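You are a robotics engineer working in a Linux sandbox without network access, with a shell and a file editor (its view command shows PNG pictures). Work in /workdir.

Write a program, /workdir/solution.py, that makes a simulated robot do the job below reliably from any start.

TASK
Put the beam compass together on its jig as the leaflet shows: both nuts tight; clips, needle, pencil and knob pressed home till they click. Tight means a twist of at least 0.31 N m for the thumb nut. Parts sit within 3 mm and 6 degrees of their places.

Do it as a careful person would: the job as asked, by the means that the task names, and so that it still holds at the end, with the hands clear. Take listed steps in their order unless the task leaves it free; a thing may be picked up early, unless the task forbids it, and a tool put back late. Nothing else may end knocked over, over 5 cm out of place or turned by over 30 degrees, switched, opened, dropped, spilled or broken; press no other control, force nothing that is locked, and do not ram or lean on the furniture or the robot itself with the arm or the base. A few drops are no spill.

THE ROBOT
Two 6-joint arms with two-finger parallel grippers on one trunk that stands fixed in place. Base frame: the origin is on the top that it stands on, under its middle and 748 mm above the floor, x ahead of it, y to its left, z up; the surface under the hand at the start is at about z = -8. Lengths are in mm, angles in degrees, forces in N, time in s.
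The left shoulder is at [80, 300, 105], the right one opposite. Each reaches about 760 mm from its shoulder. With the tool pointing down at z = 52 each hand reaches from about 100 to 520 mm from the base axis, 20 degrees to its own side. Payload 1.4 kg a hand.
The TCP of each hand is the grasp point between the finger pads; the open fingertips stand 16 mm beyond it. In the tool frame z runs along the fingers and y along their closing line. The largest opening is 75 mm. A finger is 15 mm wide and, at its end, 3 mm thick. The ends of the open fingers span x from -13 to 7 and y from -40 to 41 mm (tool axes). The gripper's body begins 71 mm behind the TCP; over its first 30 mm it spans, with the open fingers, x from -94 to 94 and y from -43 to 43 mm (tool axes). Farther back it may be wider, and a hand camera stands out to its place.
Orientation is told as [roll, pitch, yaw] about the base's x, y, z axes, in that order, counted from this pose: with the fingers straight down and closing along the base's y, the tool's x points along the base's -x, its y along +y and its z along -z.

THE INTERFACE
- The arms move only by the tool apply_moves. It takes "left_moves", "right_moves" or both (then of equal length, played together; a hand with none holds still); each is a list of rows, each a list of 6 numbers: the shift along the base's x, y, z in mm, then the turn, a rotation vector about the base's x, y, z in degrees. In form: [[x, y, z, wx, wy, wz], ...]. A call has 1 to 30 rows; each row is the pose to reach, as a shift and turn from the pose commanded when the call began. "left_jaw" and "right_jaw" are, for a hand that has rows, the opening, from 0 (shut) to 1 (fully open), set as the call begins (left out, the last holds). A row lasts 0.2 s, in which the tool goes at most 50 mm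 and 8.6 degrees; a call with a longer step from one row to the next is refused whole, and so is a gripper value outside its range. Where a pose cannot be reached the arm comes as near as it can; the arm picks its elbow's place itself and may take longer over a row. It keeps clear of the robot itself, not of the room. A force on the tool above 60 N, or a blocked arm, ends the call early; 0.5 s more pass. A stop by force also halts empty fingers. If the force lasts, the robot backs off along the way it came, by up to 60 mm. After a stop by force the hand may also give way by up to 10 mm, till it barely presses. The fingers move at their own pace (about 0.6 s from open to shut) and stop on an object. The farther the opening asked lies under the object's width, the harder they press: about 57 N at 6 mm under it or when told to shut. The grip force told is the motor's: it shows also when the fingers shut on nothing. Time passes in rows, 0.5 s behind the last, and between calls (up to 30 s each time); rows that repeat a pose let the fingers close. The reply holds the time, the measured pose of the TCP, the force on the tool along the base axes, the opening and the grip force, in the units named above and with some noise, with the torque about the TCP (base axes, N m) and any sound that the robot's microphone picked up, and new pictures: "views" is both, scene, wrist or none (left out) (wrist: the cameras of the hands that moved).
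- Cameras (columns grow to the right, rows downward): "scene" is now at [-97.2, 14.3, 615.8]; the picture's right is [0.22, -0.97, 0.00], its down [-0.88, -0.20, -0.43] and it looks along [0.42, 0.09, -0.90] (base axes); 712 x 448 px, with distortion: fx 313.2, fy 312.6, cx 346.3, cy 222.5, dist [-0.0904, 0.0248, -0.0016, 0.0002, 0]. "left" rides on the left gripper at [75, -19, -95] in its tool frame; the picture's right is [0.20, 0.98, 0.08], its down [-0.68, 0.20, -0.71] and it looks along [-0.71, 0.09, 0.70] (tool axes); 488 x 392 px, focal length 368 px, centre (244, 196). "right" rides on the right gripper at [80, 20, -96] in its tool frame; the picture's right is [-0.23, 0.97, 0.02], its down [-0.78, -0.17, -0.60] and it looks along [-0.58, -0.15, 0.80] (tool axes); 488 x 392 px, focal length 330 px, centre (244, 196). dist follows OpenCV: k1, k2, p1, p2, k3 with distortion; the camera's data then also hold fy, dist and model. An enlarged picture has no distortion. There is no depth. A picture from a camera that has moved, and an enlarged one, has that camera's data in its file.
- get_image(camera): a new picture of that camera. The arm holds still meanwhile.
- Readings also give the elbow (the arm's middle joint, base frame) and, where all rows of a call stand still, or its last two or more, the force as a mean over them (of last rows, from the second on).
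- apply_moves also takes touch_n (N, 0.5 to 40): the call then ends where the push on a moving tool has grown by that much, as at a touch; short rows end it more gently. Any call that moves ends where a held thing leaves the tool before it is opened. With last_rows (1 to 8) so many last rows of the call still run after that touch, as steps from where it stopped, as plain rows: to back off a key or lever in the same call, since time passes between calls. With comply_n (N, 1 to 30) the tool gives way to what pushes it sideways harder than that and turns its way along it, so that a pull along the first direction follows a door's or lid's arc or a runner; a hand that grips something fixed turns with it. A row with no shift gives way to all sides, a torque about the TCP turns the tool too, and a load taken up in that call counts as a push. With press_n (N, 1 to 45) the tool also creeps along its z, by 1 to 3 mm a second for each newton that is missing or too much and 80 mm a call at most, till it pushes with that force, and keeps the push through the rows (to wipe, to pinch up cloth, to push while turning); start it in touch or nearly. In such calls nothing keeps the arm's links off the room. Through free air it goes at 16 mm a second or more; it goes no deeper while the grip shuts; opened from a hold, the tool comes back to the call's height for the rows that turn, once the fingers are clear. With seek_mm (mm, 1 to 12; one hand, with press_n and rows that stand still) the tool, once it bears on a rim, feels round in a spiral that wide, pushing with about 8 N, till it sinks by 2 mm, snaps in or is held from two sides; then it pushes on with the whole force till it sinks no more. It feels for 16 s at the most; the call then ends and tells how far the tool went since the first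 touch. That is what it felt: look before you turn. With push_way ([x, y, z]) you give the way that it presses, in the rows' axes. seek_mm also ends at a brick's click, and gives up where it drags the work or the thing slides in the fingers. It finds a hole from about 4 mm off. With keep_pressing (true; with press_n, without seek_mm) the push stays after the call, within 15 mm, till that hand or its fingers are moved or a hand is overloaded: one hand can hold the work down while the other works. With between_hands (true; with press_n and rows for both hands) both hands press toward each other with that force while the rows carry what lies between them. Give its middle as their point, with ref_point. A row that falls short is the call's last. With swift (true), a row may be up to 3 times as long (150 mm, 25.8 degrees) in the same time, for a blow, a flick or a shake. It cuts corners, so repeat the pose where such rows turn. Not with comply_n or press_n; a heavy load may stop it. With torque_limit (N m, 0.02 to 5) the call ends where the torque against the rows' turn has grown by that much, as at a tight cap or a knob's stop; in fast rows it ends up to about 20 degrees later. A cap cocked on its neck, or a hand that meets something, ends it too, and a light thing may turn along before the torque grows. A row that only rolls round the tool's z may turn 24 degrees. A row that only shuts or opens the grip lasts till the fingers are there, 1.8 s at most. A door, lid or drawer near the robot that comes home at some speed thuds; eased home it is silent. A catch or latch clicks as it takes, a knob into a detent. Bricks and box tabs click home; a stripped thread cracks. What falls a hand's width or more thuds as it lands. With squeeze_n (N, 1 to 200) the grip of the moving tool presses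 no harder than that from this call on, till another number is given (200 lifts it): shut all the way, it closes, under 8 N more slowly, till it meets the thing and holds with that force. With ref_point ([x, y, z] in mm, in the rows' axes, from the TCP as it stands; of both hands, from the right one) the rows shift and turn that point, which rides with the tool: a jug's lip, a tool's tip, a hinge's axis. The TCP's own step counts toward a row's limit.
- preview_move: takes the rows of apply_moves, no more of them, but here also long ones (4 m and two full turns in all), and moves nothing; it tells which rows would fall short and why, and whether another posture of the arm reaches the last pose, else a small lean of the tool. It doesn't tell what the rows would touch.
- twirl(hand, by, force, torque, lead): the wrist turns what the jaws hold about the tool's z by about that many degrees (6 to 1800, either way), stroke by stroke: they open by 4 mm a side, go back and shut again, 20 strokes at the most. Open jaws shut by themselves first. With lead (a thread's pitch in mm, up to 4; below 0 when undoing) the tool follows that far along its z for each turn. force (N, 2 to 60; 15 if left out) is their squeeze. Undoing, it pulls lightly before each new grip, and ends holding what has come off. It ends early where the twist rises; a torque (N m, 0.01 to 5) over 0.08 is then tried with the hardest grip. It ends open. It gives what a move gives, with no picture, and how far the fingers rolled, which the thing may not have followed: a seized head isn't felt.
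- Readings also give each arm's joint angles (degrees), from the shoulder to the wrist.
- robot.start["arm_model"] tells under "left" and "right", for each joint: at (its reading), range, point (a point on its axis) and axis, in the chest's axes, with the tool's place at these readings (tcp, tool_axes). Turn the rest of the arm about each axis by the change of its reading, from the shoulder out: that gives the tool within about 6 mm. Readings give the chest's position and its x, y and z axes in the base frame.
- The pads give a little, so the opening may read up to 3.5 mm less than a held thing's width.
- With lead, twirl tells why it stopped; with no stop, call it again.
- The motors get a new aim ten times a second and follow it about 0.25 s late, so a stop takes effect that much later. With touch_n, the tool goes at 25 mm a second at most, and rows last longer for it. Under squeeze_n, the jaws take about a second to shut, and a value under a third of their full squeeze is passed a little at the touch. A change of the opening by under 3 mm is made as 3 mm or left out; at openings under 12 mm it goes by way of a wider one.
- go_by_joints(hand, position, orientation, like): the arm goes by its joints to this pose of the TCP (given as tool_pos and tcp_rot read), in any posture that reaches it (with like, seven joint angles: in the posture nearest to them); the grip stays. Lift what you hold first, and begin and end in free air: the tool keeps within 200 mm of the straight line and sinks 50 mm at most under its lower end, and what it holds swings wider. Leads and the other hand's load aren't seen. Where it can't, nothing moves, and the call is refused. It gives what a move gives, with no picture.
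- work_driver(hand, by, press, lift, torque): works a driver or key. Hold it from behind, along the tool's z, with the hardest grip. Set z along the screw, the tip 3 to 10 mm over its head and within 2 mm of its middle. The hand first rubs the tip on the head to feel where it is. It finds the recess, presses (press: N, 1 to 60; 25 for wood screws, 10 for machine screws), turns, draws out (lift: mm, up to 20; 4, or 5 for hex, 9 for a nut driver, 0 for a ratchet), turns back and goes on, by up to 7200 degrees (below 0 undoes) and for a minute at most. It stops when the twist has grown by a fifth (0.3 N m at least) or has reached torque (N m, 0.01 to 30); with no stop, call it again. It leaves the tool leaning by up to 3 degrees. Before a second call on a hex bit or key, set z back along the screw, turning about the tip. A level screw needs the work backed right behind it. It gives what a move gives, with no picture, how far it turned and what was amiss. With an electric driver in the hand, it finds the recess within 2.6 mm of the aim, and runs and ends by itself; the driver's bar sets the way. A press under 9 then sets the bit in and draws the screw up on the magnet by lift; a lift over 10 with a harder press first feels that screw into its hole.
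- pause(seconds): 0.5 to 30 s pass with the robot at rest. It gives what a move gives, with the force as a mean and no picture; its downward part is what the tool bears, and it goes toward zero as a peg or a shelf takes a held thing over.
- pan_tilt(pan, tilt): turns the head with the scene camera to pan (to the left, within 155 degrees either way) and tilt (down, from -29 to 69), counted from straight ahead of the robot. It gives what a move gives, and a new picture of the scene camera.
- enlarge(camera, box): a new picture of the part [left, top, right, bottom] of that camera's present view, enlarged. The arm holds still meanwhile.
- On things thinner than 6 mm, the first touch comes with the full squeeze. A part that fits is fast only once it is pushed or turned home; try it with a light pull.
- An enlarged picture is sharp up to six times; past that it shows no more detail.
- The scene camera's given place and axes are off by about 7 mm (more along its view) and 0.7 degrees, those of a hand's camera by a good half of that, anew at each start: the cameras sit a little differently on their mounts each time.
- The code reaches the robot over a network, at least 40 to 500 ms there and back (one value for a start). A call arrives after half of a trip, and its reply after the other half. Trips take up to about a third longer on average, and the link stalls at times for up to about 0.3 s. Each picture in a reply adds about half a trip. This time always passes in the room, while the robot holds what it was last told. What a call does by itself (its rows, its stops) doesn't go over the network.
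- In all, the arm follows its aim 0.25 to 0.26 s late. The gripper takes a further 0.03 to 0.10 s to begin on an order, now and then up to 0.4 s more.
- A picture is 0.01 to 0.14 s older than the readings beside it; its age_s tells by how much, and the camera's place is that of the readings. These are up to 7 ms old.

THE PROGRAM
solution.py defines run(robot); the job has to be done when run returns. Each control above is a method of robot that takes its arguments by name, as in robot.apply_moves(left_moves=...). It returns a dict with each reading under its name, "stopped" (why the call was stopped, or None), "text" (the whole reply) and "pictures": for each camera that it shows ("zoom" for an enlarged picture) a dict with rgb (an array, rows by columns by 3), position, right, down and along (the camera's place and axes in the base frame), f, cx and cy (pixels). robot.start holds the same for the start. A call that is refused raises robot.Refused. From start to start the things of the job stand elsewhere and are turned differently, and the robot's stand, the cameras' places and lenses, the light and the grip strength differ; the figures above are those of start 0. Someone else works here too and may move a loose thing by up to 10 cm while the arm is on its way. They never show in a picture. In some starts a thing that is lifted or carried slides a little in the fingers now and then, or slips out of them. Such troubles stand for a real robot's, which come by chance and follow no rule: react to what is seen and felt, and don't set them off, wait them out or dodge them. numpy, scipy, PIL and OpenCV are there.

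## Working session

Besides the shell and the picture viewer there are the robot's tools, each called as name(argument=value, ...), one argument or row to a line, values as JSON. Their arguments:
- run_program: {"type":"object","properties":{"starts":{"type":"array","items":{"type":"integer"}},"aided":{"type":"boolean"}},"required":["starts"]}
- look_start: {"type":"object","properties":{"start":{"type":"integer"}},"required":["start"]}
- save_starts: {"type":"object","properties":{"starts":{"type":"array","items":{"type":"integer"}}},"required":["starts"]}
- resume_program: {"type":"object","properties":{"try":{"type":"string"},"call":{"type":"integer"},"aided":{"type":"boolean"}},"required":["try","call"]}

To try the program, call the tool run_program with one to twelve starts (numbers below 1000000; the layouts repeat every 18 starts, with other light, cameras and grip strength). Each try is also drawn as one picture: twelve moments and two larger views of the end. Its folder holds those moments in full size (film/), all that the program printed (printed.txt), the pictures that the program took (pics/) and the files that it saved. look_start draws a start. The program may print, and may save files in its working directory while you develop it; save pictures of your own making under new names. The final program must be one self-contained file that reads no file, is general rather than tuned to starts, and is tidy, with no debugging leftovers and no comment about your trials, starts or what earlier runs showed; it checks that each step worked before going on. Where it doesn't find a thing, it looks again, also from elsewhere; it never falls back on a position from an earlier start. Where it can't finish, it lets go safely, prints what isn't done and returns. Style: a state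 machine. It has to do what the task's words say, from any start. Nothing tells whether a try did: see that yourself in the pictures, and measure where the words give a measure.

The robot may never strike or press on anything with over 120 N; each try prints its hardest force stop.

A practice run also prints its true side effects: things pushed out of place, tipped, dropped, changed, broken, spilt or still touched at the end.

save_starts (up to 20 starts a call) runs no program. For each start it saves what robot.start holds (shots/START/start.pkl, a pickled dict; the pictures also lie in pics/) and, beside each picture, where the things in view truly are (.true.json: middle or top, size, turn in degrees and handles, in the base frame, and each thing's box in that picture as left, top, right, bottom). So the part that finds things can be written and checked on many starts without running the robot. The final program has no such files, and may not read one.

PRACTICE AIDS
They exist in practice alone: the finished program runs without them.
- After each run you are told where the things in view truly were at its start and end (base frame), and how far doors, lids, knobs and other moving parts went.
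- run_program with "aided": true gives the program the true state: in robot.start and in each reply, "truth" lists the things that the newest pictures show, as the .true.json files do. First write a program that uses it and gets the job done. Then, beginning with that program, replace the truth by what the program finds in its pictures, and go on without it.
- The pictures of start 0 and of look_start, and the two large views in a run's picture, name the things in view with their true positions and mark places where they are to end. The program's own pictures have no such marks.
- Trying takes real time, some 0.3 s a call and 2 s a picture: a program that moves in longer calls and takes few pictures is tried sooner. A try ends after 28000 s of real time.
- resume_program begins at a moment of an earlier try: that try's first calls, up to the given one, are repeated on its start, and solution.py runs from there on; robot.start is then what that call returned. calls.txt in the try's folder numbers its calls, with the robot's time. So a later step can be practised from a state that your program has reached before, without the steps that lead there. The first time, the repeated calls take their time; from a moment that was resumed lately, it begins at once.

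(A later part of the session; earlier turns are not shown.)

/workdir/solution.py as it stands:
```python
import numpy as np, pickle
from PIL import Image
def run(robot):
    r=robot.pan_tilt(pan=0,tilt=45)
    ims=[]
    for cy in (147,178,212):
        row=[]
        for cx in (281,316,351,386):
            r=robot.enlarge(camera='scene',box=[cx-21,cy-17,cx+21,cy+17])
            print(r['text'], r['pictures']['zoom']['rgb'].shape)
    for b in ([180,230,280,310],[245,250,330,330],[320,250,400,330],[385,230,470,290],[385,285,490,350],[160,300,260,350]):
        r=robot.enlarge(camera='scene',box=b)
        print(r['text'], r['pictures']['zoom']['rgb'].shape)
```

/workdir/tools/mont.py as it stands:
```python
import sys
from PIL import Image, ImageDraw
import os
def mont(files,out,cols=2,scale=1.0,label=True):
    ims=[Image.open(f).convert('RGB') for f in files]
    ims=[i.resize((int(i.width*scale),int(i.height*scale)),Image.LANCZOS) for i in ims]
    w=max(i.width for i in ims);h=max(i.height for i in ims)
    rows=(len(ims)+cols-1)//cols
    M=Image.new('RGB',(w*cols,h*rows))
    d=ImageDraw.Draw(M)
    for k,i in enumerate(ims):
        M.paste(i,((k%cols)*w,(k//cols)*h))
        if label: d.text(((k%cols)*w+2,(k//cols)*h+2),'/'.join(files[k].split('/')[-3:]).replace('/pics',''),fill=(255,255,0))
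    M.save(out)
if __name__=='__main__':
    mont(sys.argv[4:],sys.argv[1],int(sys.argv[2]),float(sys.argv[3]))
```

View /workdir/tmp/a.png

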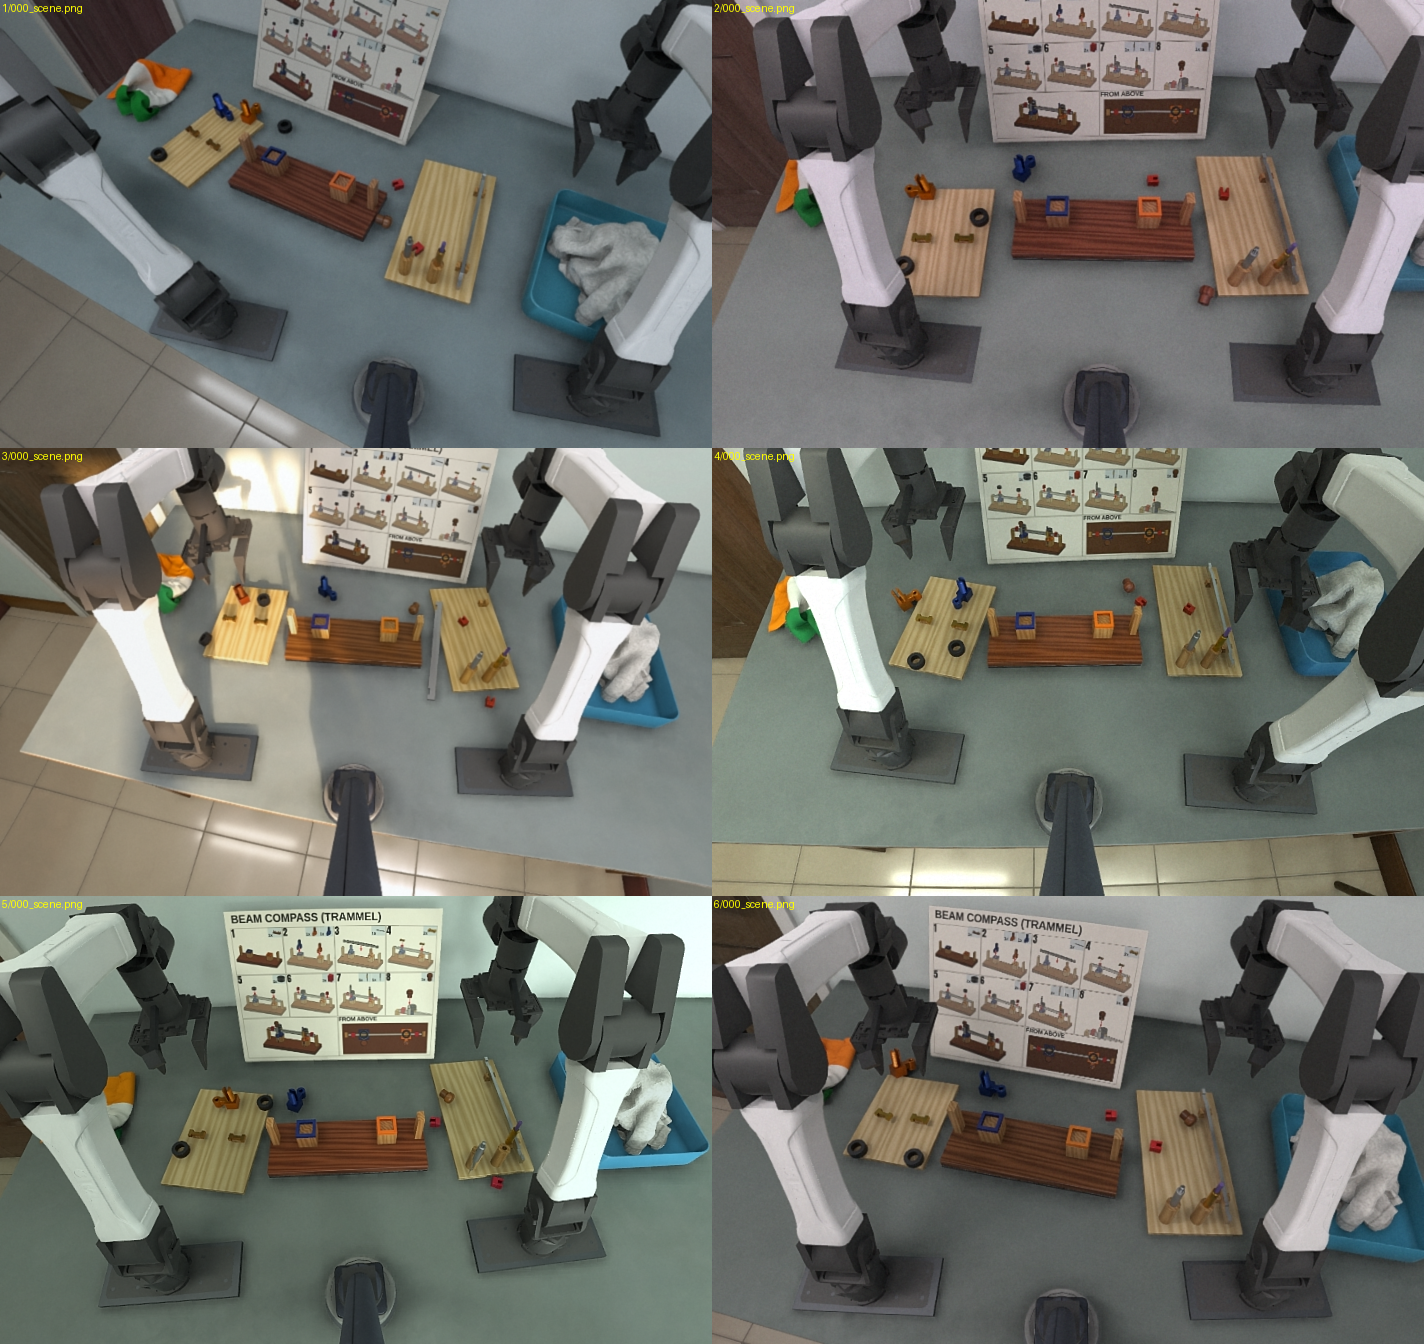

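```bash
cd /workdir; python3 tools/mont.py tmp/a.png 2 1 shots/{7,8,9,10,11,12}/pics/000_scene.png;  python3 tools/mont.py tmp/b.png 2 1 shots/{13,14,15,16,17}/pics/000_scene.png; python3 - <<'EOF'
import json,pickle,numpy as np
for s in range(18):
    for c in ('scene','left','right'):
        for t in json.load(open(f'shots/{s}/pics/000_{c}.true.json'))['things']:
            if 'jig' in t['name'] or 'leaflet' in t['name']: print(s,c,t)
from scipy.spatial.transform import Rotation as R
for s in range(18):
    d=pickle.load(open(f'shots/{s}/start.pkl','rb'))
    o=[]
    for h in('left','right'):
        p=d['pictures'][h]
        Rt=R.from_euler('xyz',d[h+'_tcp_rot'],degrees=True).as_matrix()@np.diag([-1,1,-1.])
        o.append(f"{np.round(Rt.T@(np.array(p['position'])-d[h+'_tool_pos']))} {np.round(Rt.T@p['along'],2)} f{p['f']} {p['rgb'].shape[:2]} {p.get('dist')}")
    p=d['pictures']['scene']
    print(s,o,p['f'],p['position'],p.get('model'),p['rgb'].shape[:2], d['left_tool_pos'],d['right_tool_pos'])
EOF
```

```text
6 scene {'name': 'compass jig', 'centre': [293.0, 56.0, 39.0], 'size': [315.0, 115.0, 92.0], 'yaw': -101.0, 'tilt': 0, 'foot_top_z': [-7.0, 85.0], 'box': [227, 205, 412, 303]}
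6 left {'name': 'compass jig', 'centre': [293.0, 56.0, 39.0], 'size': [315.0, 115.0, 92.0], 'yaw': -101.0, 'tilt': 0, 'foot_top_z': [-7.0, 85.0], 'box': [15, 0, 95, 21]}
6 right {'name': 'compass jig', 'centre': [293.0, 56.0, 39.0], 'size': [315.0, 115.0, 92.0], 'yaw': -101.0, 'tilt': 0, 'foot_top_z': [-7.0, 85.0]}
7 scene {'name': 'compass jig', 'centre': [323.0, -125.0, 37.0], 'size': [284.0, 104.0, 83.0], 'yaw': -77.0, 'tilt': 0, 'foot_top_z': [-5.0, 79.0], 'box': [342, 168, 506, 261]}
7 left {'name': 'compass jig', 'centre': [323.0, -125.0, 37.0], 'size': [284.0, 104.0, 83.0], 'yaw': -77.0, 'tilt': 0, 'foot_top_z': [-5.0, 79.0]}
7 right {'name': 'compass jig', 'centre': [323.0, -125.0, 37.0], 'size': [284.0, 104.0, 83.0], 'yaw': -77.0, 'tilt': 0, 'foot_top_z': [-5.0, 79.0], 'box': [294, 0, 488, 83]}
9 scene {'name': 'compass jig', 'centre': [344.0, 324.0, 37.0], 'size': [282.0, 103.0, 83.0], 'yaw': -102.0, 'tilt': 0, 'foot_top_z': [-5.0, 78.0], 'box': [282, 146, 416, 263]}
9 left {'name': 'compass jig', 'centre': [344.0, 324.0, 37.0], 'size': [282.0, 103.0, 83.0], 'yaw': -102.0, 'tilt': 0, 'foot_top_z': [-5.0, 78.0], 'box': [0, 169, 35, 260]}
9 right {'name': 'compass jig', 'centre': [344.0, 324.0, 37.0], 'size': [282.0, 103.0, 83.0], 'yaw': -102.0, 'tilt': 0, 'foot_top_z': [-5.0, 78.0]}
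12 scene {'name': 'compass leaflet', 'centre': [569.0, 89.0, 129.0], 'size': [420.0, 193.0, 265.0], 'yaw': -87.0, 'tilt': 0, 'foot_top_z': [-3.0, 262.0], 'box': [250, -19, 489, 100]}
12 left {'name': 'compass leaflet', 'centre': [569.0, 89.0, 129.0], 'size': [420.0, 193.0, 265.0], 'yaw': -87.0, 'tilt': 0, 'foot_top_z': [-3.0, 262.0], 'box': [0, 110, 258, 392]}
12 right {'name': 'compass leaflet', 'centre': [569.0, 89.0, 129.0], 'size': [420.0, 193.0, 265.0], 'yaw': -87.0, 'tilt': 0, 'foot_top_z': [-3.0, 262.0], 'box': [472, 160, 488, 238]}
13 scene {'name': 'compass jig', 'centre': [332.0, 64.0, 37.0], 'size': [296.0, 109.0, 87.0], 'yaw': -105.0, 'tilt': 0, 'foot_top_z': [-7.0, 80.0], 'box': [255, 131, 407, 215]}
13 left {'name': 'compass jig', 'centre': [332.0, 64.0, 37.0], 'size': [296.0, 109.0, 87.0], 'yaw': -105.0, 'tilt': 0, 'foot_top_z': [-7.0, 80.0], 'box': [0, 0, 133, 114]}
13 right {'name': 'compass jig', 'centre': [332.0, 64.0, 37.0], 'size': [296.0, 109.0, 87.0], 'yaw': -105.0, 'tilt': 0, 'foot_top_z': [-7.0, 80.0]}
16 scene {'name': 'compass jig', 'centre': [308.0, -133.0, 35.0], 'size': [287.0, 105.0, 84.0], 'yaw': -82.0, 'tilt': 0, 'foot_top_z': [-7.0, 77.0], 'box': [290, 183, 449, 284]}
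16 scene {'name': 'compass leaflet', 'centre': [611.0, -118.0, 125.0], 'size': [420.0, 193.0, 265.0], 'yaw': -82.0, 'tilt': 0, 'foot_top_z': [-7.0, 258.0], 'box': [209, -1, 433, 186]}
16 left {'name': 'compass jig', 'centre': [308.0, -133.0, 35.0], 'size': [287.0, 105.0, 84.0], 'yaw': -82.0, 'tilt': 0, 'foot_top_z': [-7.0, 77.0]}
16 left {'name': 'compass leaflet', 'centre': [611.0, -118.0, 125.0], 'size': [420.0, 193.0, 265.0], 'yaw': -82.0, 'tilt': 0, 'foot_top_z': [-7.0, 258.0]}
16 right {'name': 'compass jig', 'centre': [308.0, -133.0, 35.0], 'size': [287.0, 105.0, 84.0], 'yaw': -82.0, 'tilt': 0, 'foot_top_z': [-7.0, 77.0], 'box': [278, 0, 488, 71]}
16 right {'name': 'compass leaflet', 'centre': [611.0, -118.0, 125.0], 'size': [420.0, 193.0, 265.0], 'yaw': -82.0, 'tilt': 0, 'foot_top_z': [-7.0, 258.0], 'box': [236, 205, 488, 392]}
17 scene {'name': 'compass jig', 'centre': [313.0, -56.0, 34.0], 'size': [292.0, 107.0, 86.0], 'yaw': -94.0, 'tilt': 0, 'foot_top_z': [-9.0, 77.0], 'box': [286, 188, 430, 251]}
17 left {'name': 'compass jig', 'centre': [313.0, -56.0, 34.0], 'size': [292.0, 107.0, 86.0], 'yaw': -94.0, 'tilt': 0, 'foot_top_z': [-9.0, 77.0]}
17 right {'name': 'compass jig', 'centre': [313.0, -56.0, 34.0], 'size': [292.0, 107.0, 86.0], 'yaw': -94.0, 'tilt': 0, 'foot_top_z': [-9.0, 77.0]}
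0 ['[ 75. -19. -95.] [-0.7   0.09  0.7 ] f367.9 (392, 488) None', '[ 80.  21. -95.] [-0.58 -0.16  0.8 ] f330.2 (392, 488) None'] 313.2 [-97.2  14.3 615.8] radial (448, 712) [398.7, 293.1, 126.3] [395.5, -293.4, 125.1]
1 ['[ 86. -18. -96.] [-0.64  0.14  0.75] f319.7 (392, 488) None', '[ 83.  17. -95.] [-0.64 -0.17  0.75] f299.5 (392, 488) None'] 389.1 [-88.9  15.  623.4] radial (448, 712) [186.9, 629.3, 106.4] [398.1, -293.3, 120.7]
2 ['[ 82. -12. -92.] [-0.64  0.07  0.77] f301.7 (392, 488) None', '[ 80.  17. -97.] [-0.65 -0.08  0.76] f370.4 (392, 488) None'] 424.9 [-87.8   5.1 623.2] radial (448, 712) [397.9, 293.0, 102.9] [398.0, -293.1, 129.8]
3 ['[ 78. -19. -94.] [-0.67  0.14  0.73] f340.7 (392, 488) None', '[ 89.  13. -98.] [-0.58 -0.13  0.81] f320.1 (392, 488) None'] 339.9 [-91.2   4.8 619.8] radial (448, 712) [396.8, 292.8, 112.7] [398.2, -292.5, 121.1]
4 ['[ 80. -13. -97.] [-0.7   0.14  0.7 ] f354.6 (392, 488) None', '[ 79.  20. -95.] [-0.63 -0.19  0.75] f346.0 (392, 488) None'] 385.6 [-93.1   6.4 618.2] radial (448, 712) [397.7, 292.9, 123.3] [306.5, -294.2, 123.9]
5 ['[ 77. -19. -95.] [-0.69  0.1   0.71] f306.7 (392, 488) None', '[ 77.  18. -91.] [-0.65 -0.11  0.75] f324.3 (392, 488) None'] 381.3 [-85.3  -7.1 626. ] radial (448, 712) [398.0, 293.1, 112.5] [398.2, -292.9, 121.0]
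6 ['[ 78. -21. -96.] [-0.62  0.12  0.78] f374.1 (392, 488) None', '[ 82.  19. -96.] [-0.62 -0.09  0.78] f369.6 (392, 488) None'] 399.8 [-83.9   0.9 627.1] radial (448, 712) [397.9, 292.9, 112.5] [398.4, -294.1, 121.1]
7 ['[ 77. -18. -97.] [-0.64  0.1   0.76] f371.1 (392, 488) None', '[ 78.  21. -95.] [-0.65 -0.13  0.75] f335.7 (392, 488) None'] 402.4 [-85.7  -2.8 625.2] radial (448, 712) [397.6, 292.3, 112.0] [399.0, -293.2, 120.5]
8 ['[ 81. -18. -97.] [-0.63  0.15  0.76] f335.7 (392, 488) None', '[ 78.  10. -93.] [-0.58 -0.17  0.8 ] f338.0 (392, 488) None'] 408.8 [-85.   11.4 626.9] radial (448, 712) [397.9, 293.2, 112.8] [397.7, -294.3, 121.1]
9 ['[ 88. -13. -97.] [-0.62  0.1   0.78] f324.3 (392, 488) None', '[ 77.  20. -95.] [-0.68 -0.18  0.71] f305.5 (392, 488) None'] 391.9 [-92.4  39.5 629.7] radial (448, 712) [187.4, 630.8, 106.5] [397.9, -293.5, 121.2]
10 ['[ 87. -15. -97.] [-0.68  0.1   0.73] f316.0 (392, 488) None', '[ 84.  16. -96.] [-0.67 -0.08  0.74] f354.9 (392, 488) None'] 291.6 [-87.5   6.3 623.5] radial (448, 712) [397.8, 293.6, 112.6] [397.0, -293.0, 120.9]
11 ['[ 75. -20. -93.] [-0.62  0.16  0.77] f339.1 (392, 488) None', '[ 86.  17. -95.] [-0.58 -0.1   0.8 ] f375.4 (392, 488) None'] 388.7 [-89.1  12.  622.7] radial (448, 712) [397.8, 292.7, 112.7] [398.6, -293.4, 121.2]
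12 ['[ 84. -20. -95.] [-0.62  0.06  0.78] f353.1 (392, 488) None', '[ 88.  16. -95.] [-0.61 -0.13  0.78] f359.8 (392, 488) None'] 391.8 [-95.7   9.4 616.3] radial (448, 712) [396.7, 293.7, 112.9] [398.2, -294.1, 121.4]
13 ['[ 77. -13. -93.] [-0.61  0.09  0.79] f314.2 (392, 488) None', '[ 75.  14. -93.] [-0.67 -0.14  0.73] f304.0 (392, 488) None'] 355.2 [-95.1  -1.2 616.2] radial (448, 712) [397.4, 293.8, 111.9] [397.9, -294.4, 120.8]
14 ['[ 75. -19. -93.] [-0.6   0.07  0.79] f302.5 (392, 488) None', '[ 77.  19. -92.] [-0.58 -0.18  0.79] f319.0 (392, 488) None'] 366.4 [-93.7  -1.5 617.4] radial (448, 712) [398.4, 293.0, 112.5] [397.5, -294.0, 120.8]
15 ['[ 82. -10. -92.] [-0.71  0.13  0.7 ] f309.5 (392, 488) None', '[ 80.  19. -92.] [-0.6  -0.16  0.79] f354.7 (392, 488) None'] 319.3 [-91.5 -10.2 620. ] radial (448, 712) [397.9, 293.3, 113.7] [398.0, -293.7, 121.1]
16 ['[ 76.  -9. -92.] [-0.62  0.18  0.76] f351.9 (392, 488) None', '[ 84.  19. -96.] [-0.62 -0.15  0.77] f336.2 (392, 488) None'] 394.4 [-85.4 -16.  627.3] radial (448, 712) [397.7, 292.5, 113.2] [398.7, -294.1, 121.0]
17 ['[ 77. -22. -97.] [-0.63  0.1   0.77] f331.2 (392, 488) None', '[ 77.  11. -93.] [-0.69 -0.08  0.72] f341.3 (392, 488) None'] 336.3 [-86.5 -10.5 625.1] radial (448, 712) [396.8, 293.4, 113.0] [398.0, -293.1, 121.2]
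```

View /workdir/tmp/a.png

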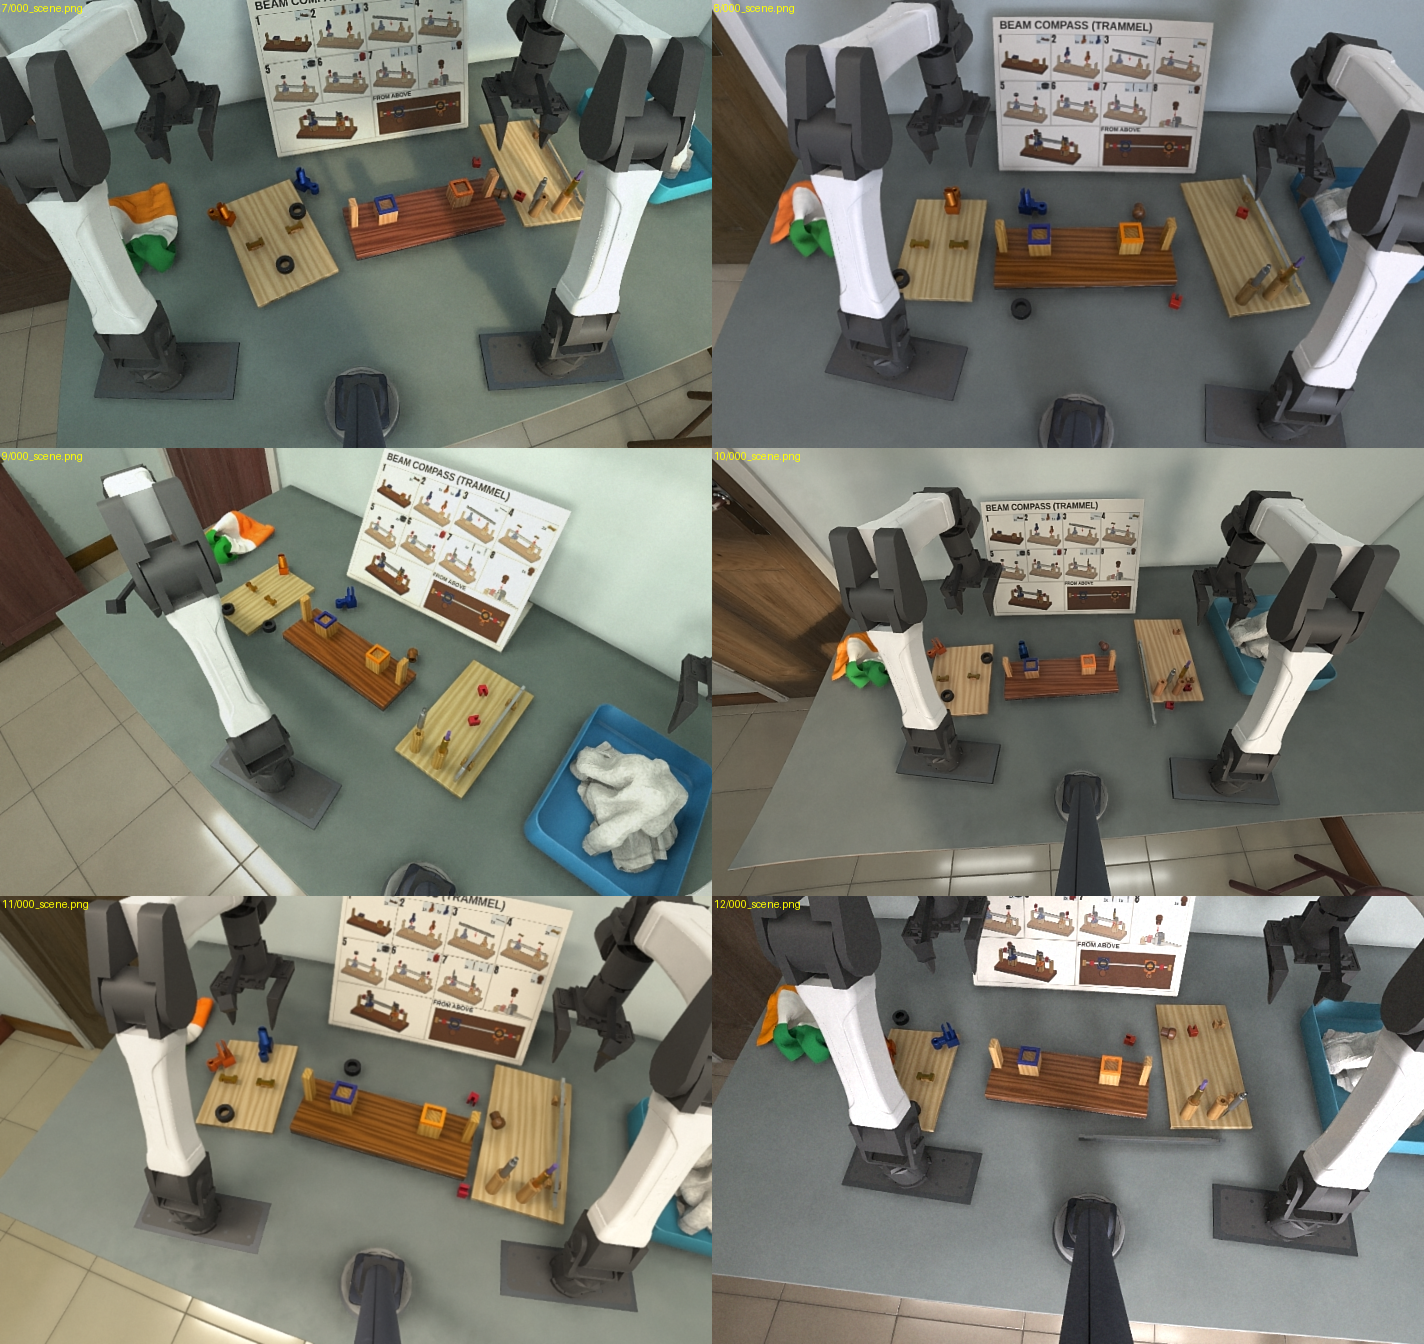

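View /workdir/tmp/b.png

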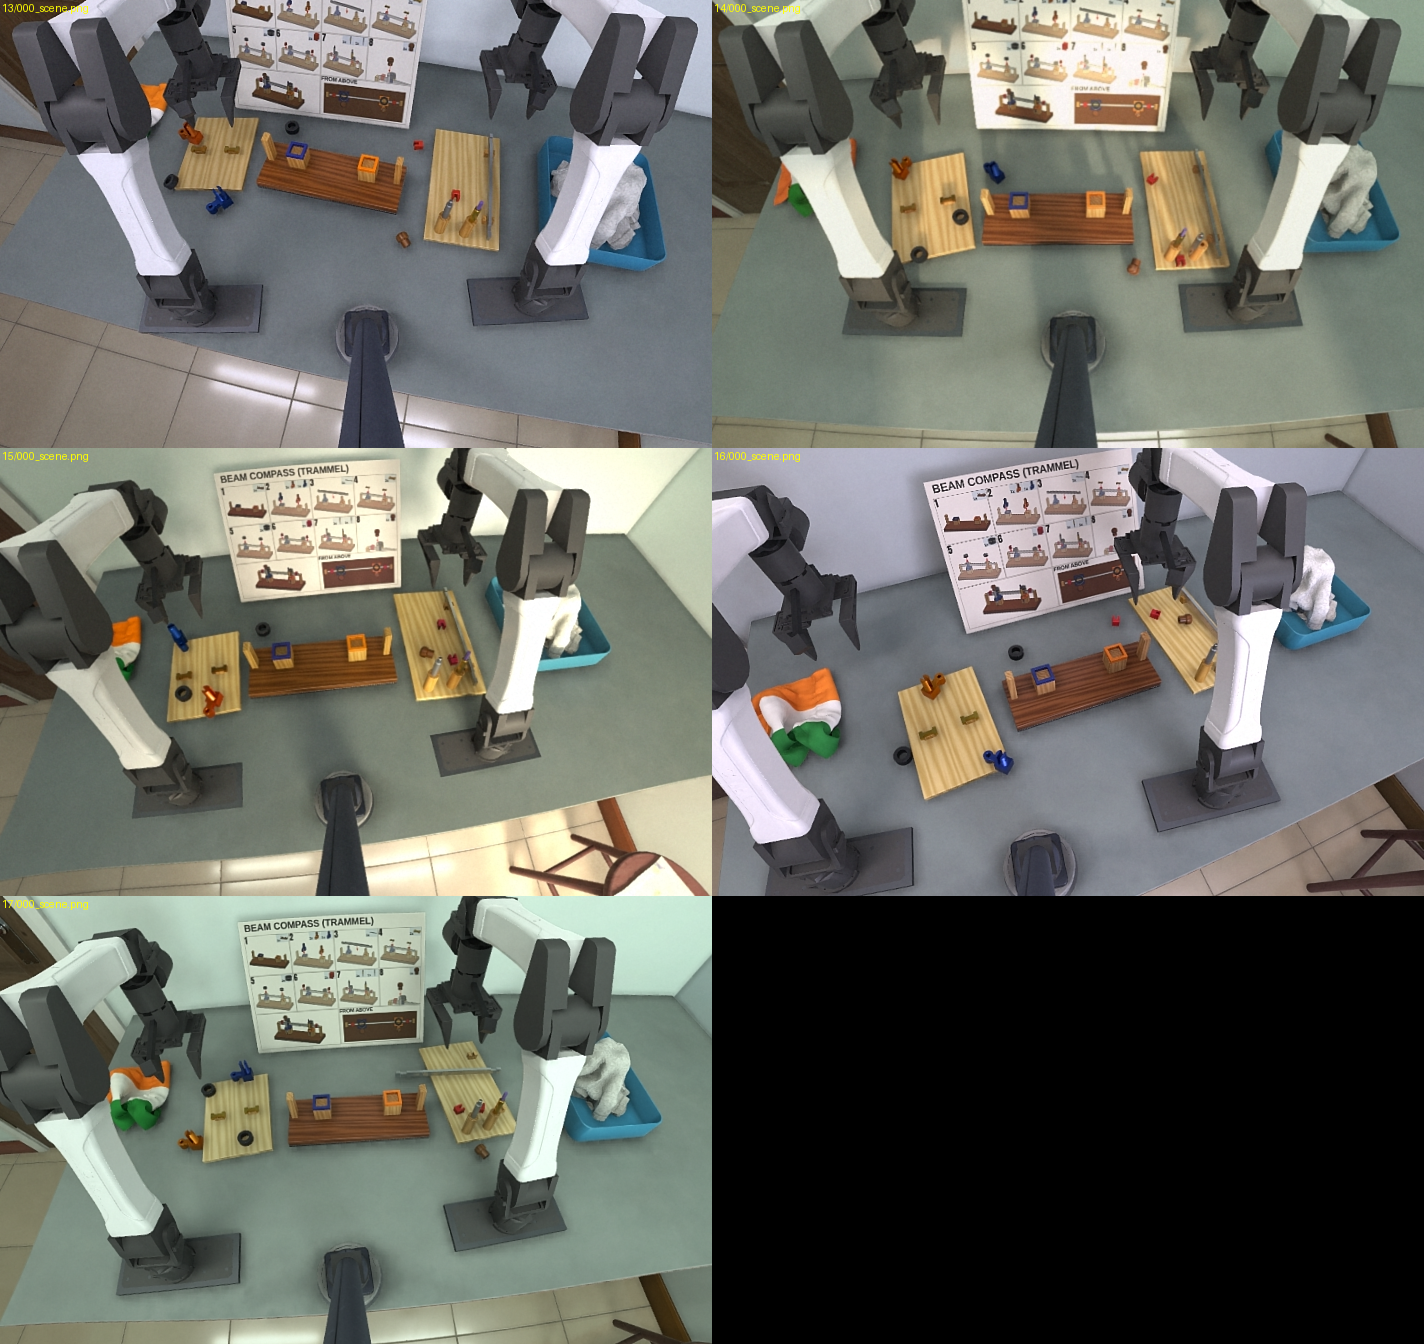

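save_starts(
  starts=[18,19,20,21,22,23,24,25,26,27,28,29,30,31,32,33,34,35,36,39],
)

```text
shots/18: start.pkl, pics/000_scene.true.json, pics/000_right.true.json, pics/000_left.true.json
shots/19: start.pkl, pics/000_scene.true.json, pics/000_right.true.json, pics/000_left.true.json
shots/20: start.pkl, pics/000_scene.true.json, pics/000_right.true.json, pics/000_left.true.json
shots/21: start.pkl, pics/000_scene.true.json, pics/000_right.true.json, pics/000_left.true.json
shots/22: start.pkl, pics/000_scene.true.json, pics/000_right.true.json, pics/000_left.true.json
shots/23: start.pkl, pics/000_scene.true.json, pics/000_right.true.json, pics/000_left.true.json
shots/24: start.pkl, pics/000_scene.true.json, pics/000_right.true.json, pics/000_left.true.json
shots/25: start.pkl, pics/000_scene.true.json, pics/000_right.true.json, pics/000_left.true.json
shots/26: start.pkl, pics/000_scene.true.json, pics/000_right.true.json, pics/000_left.true.json
shots/27: start.pkl, pics/000_scene.true.json, pics/000_right.true.json, pics/000_left.true.json
shots/28: start.pkl, pics/000_scene.true.json, pics/000_right.true.json, pics/000_left.true.json
shots/29: start.pkl, pics/000_scene.true.json, pics/000_right.true.json, pics/000_left.true.json
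shots/30: start.pkl, pics/000_scene.true.json, pics/000_right.true.json, pics/000_left.true.json
shots/31: start.pkl, pics/000_scene.true.json, pics/000_right.true.json, pics/000_left.true.json
shots/32: start.pkl, pics/000_scene.true.json, pics/000_right.true.json, pics/000_left.true.json
shots/33: start.pkl, pics/000_scene.true.json, pics/000_right.true.json, pics/000_left.true.json
shots/34: start.pkl, pics/000_scene.true.json, pics/000_right.true.json, pics/000_left.true.json
shots/35: start.pkl, pics/000_scene.true.json, pics/000_right.true.json, pics/000_left.true.json
shots/36: start.pkl, pics/000_scene.true.json, pics/000_right.true.json, pics/000_left.true.json
shots/39: start.pkl, pics/000_scene.true.json, pics/000_right.true.json, pics/000_left.true.json
```

```bash
cd /workdir; pip list 2>/dev/null; which gcc g++ cc clang; python3 --version; lscpu | grep -E "Model name|Flags" | cut -c1-200; cat > tools/truths.py <<'EOF'
import json,sys
def load(s):
    T={}
    for c in ('scene','left','right'):
        for t in json.load(open(f'/workdir/shots/{s}/pics/000_{c}.true.json'))['things']:
            T[(t['name'],tuple(t.get('centre',t.get('top',()))))]=t
    return list(T.values())
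def fmt(t): return f"{[int(v) for v in t['centre']]} y{int(t['yaw'])} t{t['tilt']}"
if __name__=='__main__':
  for n in ['compass jig','needle head','pencil head','compass beam','pressure pad','thumb nut','end clip','compass needle','holder pencil','wooden knob','head board','beam board']:
    print(n)
    for s in sys.argv[1:]:
        print('  ',s,' | '.join(fmt(t)+f" L{int(max(t['size']))}" for t in load(s) if t['name']==n))
EOF
python3 tools/truths.py 0 18 36 3 21 39
```

```text
Python 3.13.15
compass jig
   0 
   18 
   36 
   3 
   21 
   39 
needle head
   0 [433, 241, 31] y9 t0 L58
   18 [433, 241, 31] y9 t0 L58
   36 [433, 241, 31] y9 t0 L58
   3 [461, 83, 19] y-40 t0 L53
   21 [461, 83, 19] y-40 t0 L53
   39 [461, 83, 19] y-40 t0 L53
pencil head
   0 [418, 399, 21] y-126 t0 L58
   18 [418, 399, 21] y-126 t0 L58
   36 [418, 399, 21] y-126 t0 L58
   3 [439, 293, 29] y129 t0 L53
   21 [439, 293, 29] y129 t0 L53
   39 [439, 293, 29] y129 t0 L53
compass beam
   0 [354, -254, 19] y179 t0 L273
   18 [354, -254, 19] y179 t0 L273
   36 [354, -254, 19] y179 t0 L273
   3 [322, -164, 1] y-7 t99 L251
   21 [322, -162, 1] y-7 t99 L251
   39 [322, -164, 2] y-8 t98 L251
pressure pad
   0 [381, 340, 14] y-104 t0 L34 | [365, 272, 14] y-104 t0 L34
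   18 [381, 340, 14] y-104 t0 L34 | [365, 272, 14] y-104 t0 L34
   36 [381, 340, 14] y-104 t0 L34 | [365, 272, 14] y-104 t0 L34
   3 [367, 302, 14] y-95 t0 L31 | [360, 227, 14] y-95 t0 L31
   21 [367, 302, 14] y-95 t0 L31 | [360, 227, 14] y-95 t0 L31
   39 [367, 302, 14] y-95 t0 L31 | [360, 227, 14] y-95 t0 L31
thumb nut
   0 [241, 392, 0] y-175 t0 L34 | [218, 304, 0] y68 t0 L34
   18 [241, 392, 0] y-175 t0 L34 | [218, 304, 0] y68 t0 L34
   36 [241, 392, 0] y-175 t0 L34 | [218, 304, 0] y68 t0 L34
   3 [312, 348, 7] y-162 t35 L31 | [427, 235, 9] y1 t0 L31
   21 [312, 348, 7] y-162 t35 L31 | [427, 235, 9] y1 t0 L31
   39 [312, 348, 7] y-162 t35 L31 | [427, 235, 9] y1 t0 L31
end clip
   0 [209, -158, 9] y161 t90 L21 | [280, -139, 9] y130 t90 L21
   18 [209, -158, 9] y161 t90 L21 | [280, -139, 9] y130 t90 L21
   36 [209, -158, 9] y161 t90 L21 | [280, -139, 9] y130 t90 L21
   3 [393, -231, 8] y-156 t90 L19 | [198, -269, -1] y166 t90 L19
   21 [393, -231, 8] y-156 t90 L19 | [198, -269, -1] y166 t90 L19
   39 [393, -231, 8] y-157 t90 L19 | [198, -269, -1] y166 t90 L19
compass needle
   0 [232, -153, 62] y-91 t0 L114
   18 [232, -153, 62] y-91 t0 L114
   36 [232, -153, 62] y-91 t0 L114
   3 [246, -219, 57] y10 t0 L105
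   21 [246, -219, 57] y10 t0 L105
   39 [246, -219, 57] y10 t0 L105
holder pencil
   0 [235, -220, 67] y-2 t2 L125
   18 [235, -220, 67] y-3 t1 L125
   36 [235, -220, 67] y-3 t2 L125
   3 [251, -267, 62] y-83 t0 L115
   21 [251, -267, 62] y-83 t0 L115
   39 [251, -267, 62] y-83 t0 L115
wooden knob
   0 [407, -66, 5] y167 t79 L31
   18 [407, -66, 5] y167 t79 L31
   36 [407, -66, 5] y167 t79 L31
   3 [426, -120, 4] y-23 t79 L29
   21 [426, -120, 4] y-23 t79 L29
   39 [424, -119, 4] y-23 t79 L29
head board
   0 [378, 305, 1] y-104 t0 L202
   18 [378, 305, 1] y-104 t0 L202
   36 [378, 305, 1] y-104 t0 L202
   3 [369, 264, 1] y-95 t0 L205
   21 [369, 264, 1] y-95 t0 L205
   39 [369, 264, 1] y-95 t0 L205
beam board
   0 [355, -204, 27] y-91 t0 L299
   18 [355, -204, 27] y-91 t0 L299
   36 [355, -204, 27] y-91 t0 L299
   3 [364, -250, 24] y-83 t0 L276
   21 [364, -250, 24] y-83 t0 L276
   39 [364, -250, 24] y-83 t0 L276which: no gcc in (/usr/local/sbin:/usr/local/bin:/usr/sbin:/usr/bin:/sbin:/bin)
which: no g++ in (/usr/local/sbin:/usr/local/bin:/usr/sbin:/usr/bin:/sbin:/bin)
which: no cc in (/usr/local/sbin:/usr/local/bin:/usr/sbin:/usr/bin:/sbin:/bin)
which: no clang in (/usr/local/sbin:/usr/local/bin:/usr/sbin:/usr/bin:/sbin:/bin)
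bash: lscpu: command not found
```

```bash
cd /workdir; mkdir -p exp; cat > exp/lib0.py <<'EOF'
import numpy as np, pickle, time, os, cv2
from scipy.spatial.transform import Rotation as Rot
D=np.diag([-1.,1,-1])
def T(R=None,p=None):
    M=np.eye(4)
    if R is not None: M[:3,:3]=R
    if p is not None: M[:3,3]=p
    return M
def rv(v): return Rot.from_rotvec(np.radians(v)).as_matrix()
def logR(R): return np.degrees(Rot.from_matrix(R).as_rotvec())
def pose(r,h): return T(Rot.from_euler('xyz',r[h+'_tcp_rot'],degrees=True).as_matrix()@D,r[h+'_tool_pos'])
def P(p,rpy): return T(Rot.from_euler('xyz',rpy,degrees=True).as_matrix()@D,p)
class Rec:
    def __init__(s,robot):
        s.robot=robot; s.r=robot.start; s.log=[('start',{},robot.start)]
    def call(s,n,**k):
        r=getattr(s.robot,n)(**k)
        if 'left_tool_pos' in r: s.r=r
        s.log.append((n,k,r)); return r
    def move(s,h,G,step=30,ang=6,hold=1,**k):
        C=pose(s.r,h); dp=G[:3,3]-C[:3,3]; w=logR(G[:3,:3]@C[:3,:3].T)
        return s.shift(h,dp,w,step,ang,hold,**k)
    def shift(s,h,dp,w=(0,0,0),step=30,ang=6,hold=1,**k):
        dp=np.array(dp,float); w=np.array(w,float)
        n=int(max(1,np.ceil(np.linalg.norm(dp)/step),np.ceil(np.linalg.norm(w)/ang)))
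        parts=int(np.ceil(n/(30-hold))); m=int(np.ceil(n/parts))
        for _ in range(parts):
            rows=[[float(v) for v in np.r_[dp,w]/parts*(i+1)/m] for i in range(m)]
            r=s.call('apply_moves',**{h+'_moves':rows+[rows[-1]]*hold},**k)
            if r['stopped']: print('stopped',r['stopped']); break
        return r
    def show(s,h,tag=''):
        r=s.r; print(tag,r['time_s'],r[h+'_tool_pos'],r[h+'_tcp_rot'],'F',r[h+'_wrist_force'],r[h+'_moment'],'q',r[h+'_joint angles'],'o',r[h+'_opening'],r[h+'_gripper_force'])
    def save(s,name='log.pkl'): pickle.dump(s.log,open(name,'wb'))
EOF
cat > exp/e1.py <<'EOF'
def run(robot):
    R=Rec(robot); t0=time.time()
    print(os.getcwd(), os.cpu_count())
    h='left'
    R.move(h,P([330,150,125],[0,0,0])); R.show(h); print(R.r['text'])
    for i in range(3):
        R.move(h,P([330,150,125],[0,0,0])); R.show(h,'iter')
    for ax in range(3):
        for sg in (1,-1):
            for i in range(10):
                d=np.zeros(3); d[ax]=sg*1.0
                R.shift(h,d); R.show(h,f'ax{ax} {sg}')
    print('real',time.time()-t0)
    r=R.call('get_image',camera='left'); print(r['text'],r.keys(),r['pictures']['left'].keys())
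    print('real',time.time()-t0)
    for j in (0.6,0.3,0):
        R.shift(h,[0,0,0],hold=4,left_jaw=j,views='wrist'); R.show(h)
    r=R.call('enlarge',camera='left',box=[200,80,380,220]); print(r['text'],r.keys(),r['pictures']['zoom'].keys())
    print('real',time.time()-t0)
    r=R.call('preview_move',left_moves=[[100,0,0,0,0,0],[100,0,100,0,0,0]]); print(r)
    R.save()
EOF
cat exp/lib0.py exp/e1.py > solution.py
```

```text
(no output)
```

run_program(
  starts=[0],
  aided=true,
)

```text
start 0: the program ran to its end; ended at 71 s after 70 calls; force stops 0; side effects: none; picture: runs/005_start0/film.png
truly, at the start (base frame, mm): needle head middle [433.0, 241.0, 31.0], turned 9.0 degrees; pencil head middle [418.0, 399.0, 21.0], turned -126.0 degrees; compass beam middle [354.0, -254.0, 19.0], turned 179.0 degrees; pressure pad middle [381.0, 340.0, 14.0], turned -104.0 degrees; pressure pad middle [365.0, 272.0, 14.0], turned -104.0 degrees; thumb nut middle [241.0, 392.0, 0.0], turned -175.0 degrees; end clip middle [209.0, -158.0, 9.0], turned 161.0 degrees; thumb nut middle [218.0, 304.0, 0.0], turned 68.0 degrees; end clip middle [280.0, -139.0, 9.0], turned 130.0 degrees; compass needle middle [232.0, -153.0, 62.0], turned -91.0 degrees; holder pencil middle [235.0, -220.0, 67.0], turned -2.0 degrees; wooden knob middle [407.0, -66.0, 5.0], turned 167.0 degrees; head board middle [378.0, 305.0, 1.0], turned -104.0 degrees; beam board middle [355.0, -204.0, 27.0], turned -91.0 degrees; white t-shirt middle [359.0, -505.0, 32.0], its own corners (two of the hem, then the upper outer ends) [[360.0, -443.0, -2.0], [363.0, -506.0, -2.0], [264.0, -542.0, -2.0], [438.0, -458.0, -2.0]], the middle of its top edge [354.0, -595.0, 0.0],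 19% lying open; laundry tray middle [353.0, -504.0, 22.0], turned -91.0 degrees
truly, at the end (base frame, mm): needle head middle [433.0, 241.0, 31.0], turned 9.0 degrees; pencil head middle [418.0, 399.0, 21.0], turned -126.0 degrees; compass beam middle [354.0, -254.0, 19.0], turned 179.0 degrees; pressure pad middle [381.0, 340.0, 14.0], turned -104.0 degrees; pressure pad middle [365.0, 272.0, 14.0], turned -104.0 degrees; end clip middle [209.0, -158.0, 9.0], turned 161.0 degrees; thumb nut middle [218.0, 304.0, 0.0], turned 68.0 degrees; end clip middle [280.0, -139.0, 9.0], turned 130.0 degrees; compass needle middle [232.0, -153.0, 62.0], turned -91.0 degrees; holder pencil middle [235.0, -220.0, 67.0], turned -2.0 degrees; wooden knob middle [407.0, -66.0, 5.0], turned 167.0 degrees; compass jig middle [306.0, 57.0, 39.0], turned -91.0 degrees; beam board middle [355.0, -204.0, 27.0], turned -91.0 degrees; head board middle [378.0, 305.0, 1.0], turned -104.0 degrees; white t-shirt middle [359.0, -505.0, 32.0], its own corners (two of the hem, then the upper outer ends) [[360.0, -443.0, -2.0], [363.0, -506.0, -2.0], [264.0, -542.0, -2.0], [438.0, -458.0, -2.0]], the middle of its top edge [354.0, -595.0, 0.0], 19% lying open; laundry tray middle [353.0, -504.0, 22.0], turned -91.0 degrees
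e tool turned by [0.0, -30.0, 0.0] degrees about the base axes)', 'truth': [{'name': 'needle head', 'centre': [433.0, 241.0, 31.0], 'size': [25.0, 54.0, 58.0], 'yaw': 9.0, 'tilt': 0, 'foot_top_z': [2.0, 59.0]}, {'name': 'pencil head', 'centre': [418.0, 399.0, 21.0], 'size': [25.0, 54.0, 58.0], 'yaw': -126.0, 'tilt': 0, 'foot_top_z': [-8.0, 50.0]}, {'name': 'compass beam', 'centre': [354.0, -254.0, 19.0], 'size': [273.0, 6.0, 17.0], 'yaw': 179.0, 'tilt': 0, 'foot_top_z': [10.0, 27.0]}, {'name': 'pressure pad', 'centre': [381.0, 340.0, 14.0], 'size': [34.0, 15.0, 8.0], 'yaw': -104.0, 'tilt': 0, 'foot_top_z': [10.0, 18.0]}, {'name': 'pressure pad', 'centre': [365.0, 272.0, 14.0], 'size': [34.0, 15.0, 8.0], 'yaw': -104.0, 'tilt': 0, 'foot_top_z': [10.0, 18.0]}, {'name': 'thumb nut', 'centre': [241.0, 392.0, 0.0], 'size': [34.0, 34.0, 15.0], 'yaw': -175.0, 'tilt': 0, 'foot_top_z': [-8.0, 7.0]}, {'name': 'end clip', 'centre': [209.0, -158.0, 9.0], 'size': [15.0, 17.0, 21.0], 'yaw': 161.0, 'tilt': 90, 'foot_top_z': [2.0, 17.0]}, {'name': 'thumb nut', 'centre': [218.0, 304.0, 0.0], 'size': [34.0, 34.0, 15.0], 'yaw': 68.0, 'tilt': 0, 'foot_top_z': [-8.0, 7.0]}, {'name': 'end clip', 'centre': [280.0, -139.0, 9.0], 'size': [15.0, 17.0, 21.0], 'yaw': 130.0, 'tilt': 90, 'foot_top_z': [2.0, 17.0]}, {'name': 'compass needle', 'centre': [232.0, -153.0, 62.0], 'size': [13.0, 13.0, 114.0], 'yaw': -91.0, 'tilt': 0, 'foot_top_z': [5.0, 119.0]}, {'name': 'holder pencil', 'centre': [235.0, -220.0, 67.0], 'size': [13.0, 13.0, 125.0], 'yaw': -2.0, 'tilt': 2, 'foot_top_z': [5.0, 130.0]}, {'name': 'wooden knob', 'centre': [407.0, -66.0, 5.0], 'size': [25.0, 25.0, 31.0], 'yaw': 167.0, 'tilt': 79, 'foot_top_z': [-11.0, 20.0]}, {'name': 'compass jig', 'centre': [306.0, 57.0, 39.0], 'size': [315.0, 115.0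, 92.0], 'yaw': -91.0, 'tilt': 0, 'foot_top_z': [-8.0, 85.0]}, {'name': 'beam board', 'centre': [355.0, -204.0, 27.0], 'size': [157.0, 299.0, 68.0], 'yaw': -91.0, 'tilt': 0, 'foot_top_z': [-8.0, 61.0]}, {'name': 'head board', 'centre': [378.0, 305.0, 1.0], 'size': [139.0, 202.0, 18.0], 'yaw': -104.0, 'tilt': 0, 'foot_top_z': [-8.0, 10.0]}, {'name': 'white t-shirt', 'centre': [359.0, -505.0, 32.0], 'corners': [[252.0, -499.0, 1.0], [316.0, -601.0, 8.0], [456.0, -475.0, 3.0], [390.0, -410.0, 35.0]], 'top_z': 120.0, 'own_corners': [[360.0, -443.0, -2.0], [363.0, -506.0, -2.0], [264.0, -542.0, -2.0], [438.0, -458.0, -2.0]], 'lies_open': 0.19, 'neck': [354.0, -595.0, 0.0]}], 'pictures': {}}
```

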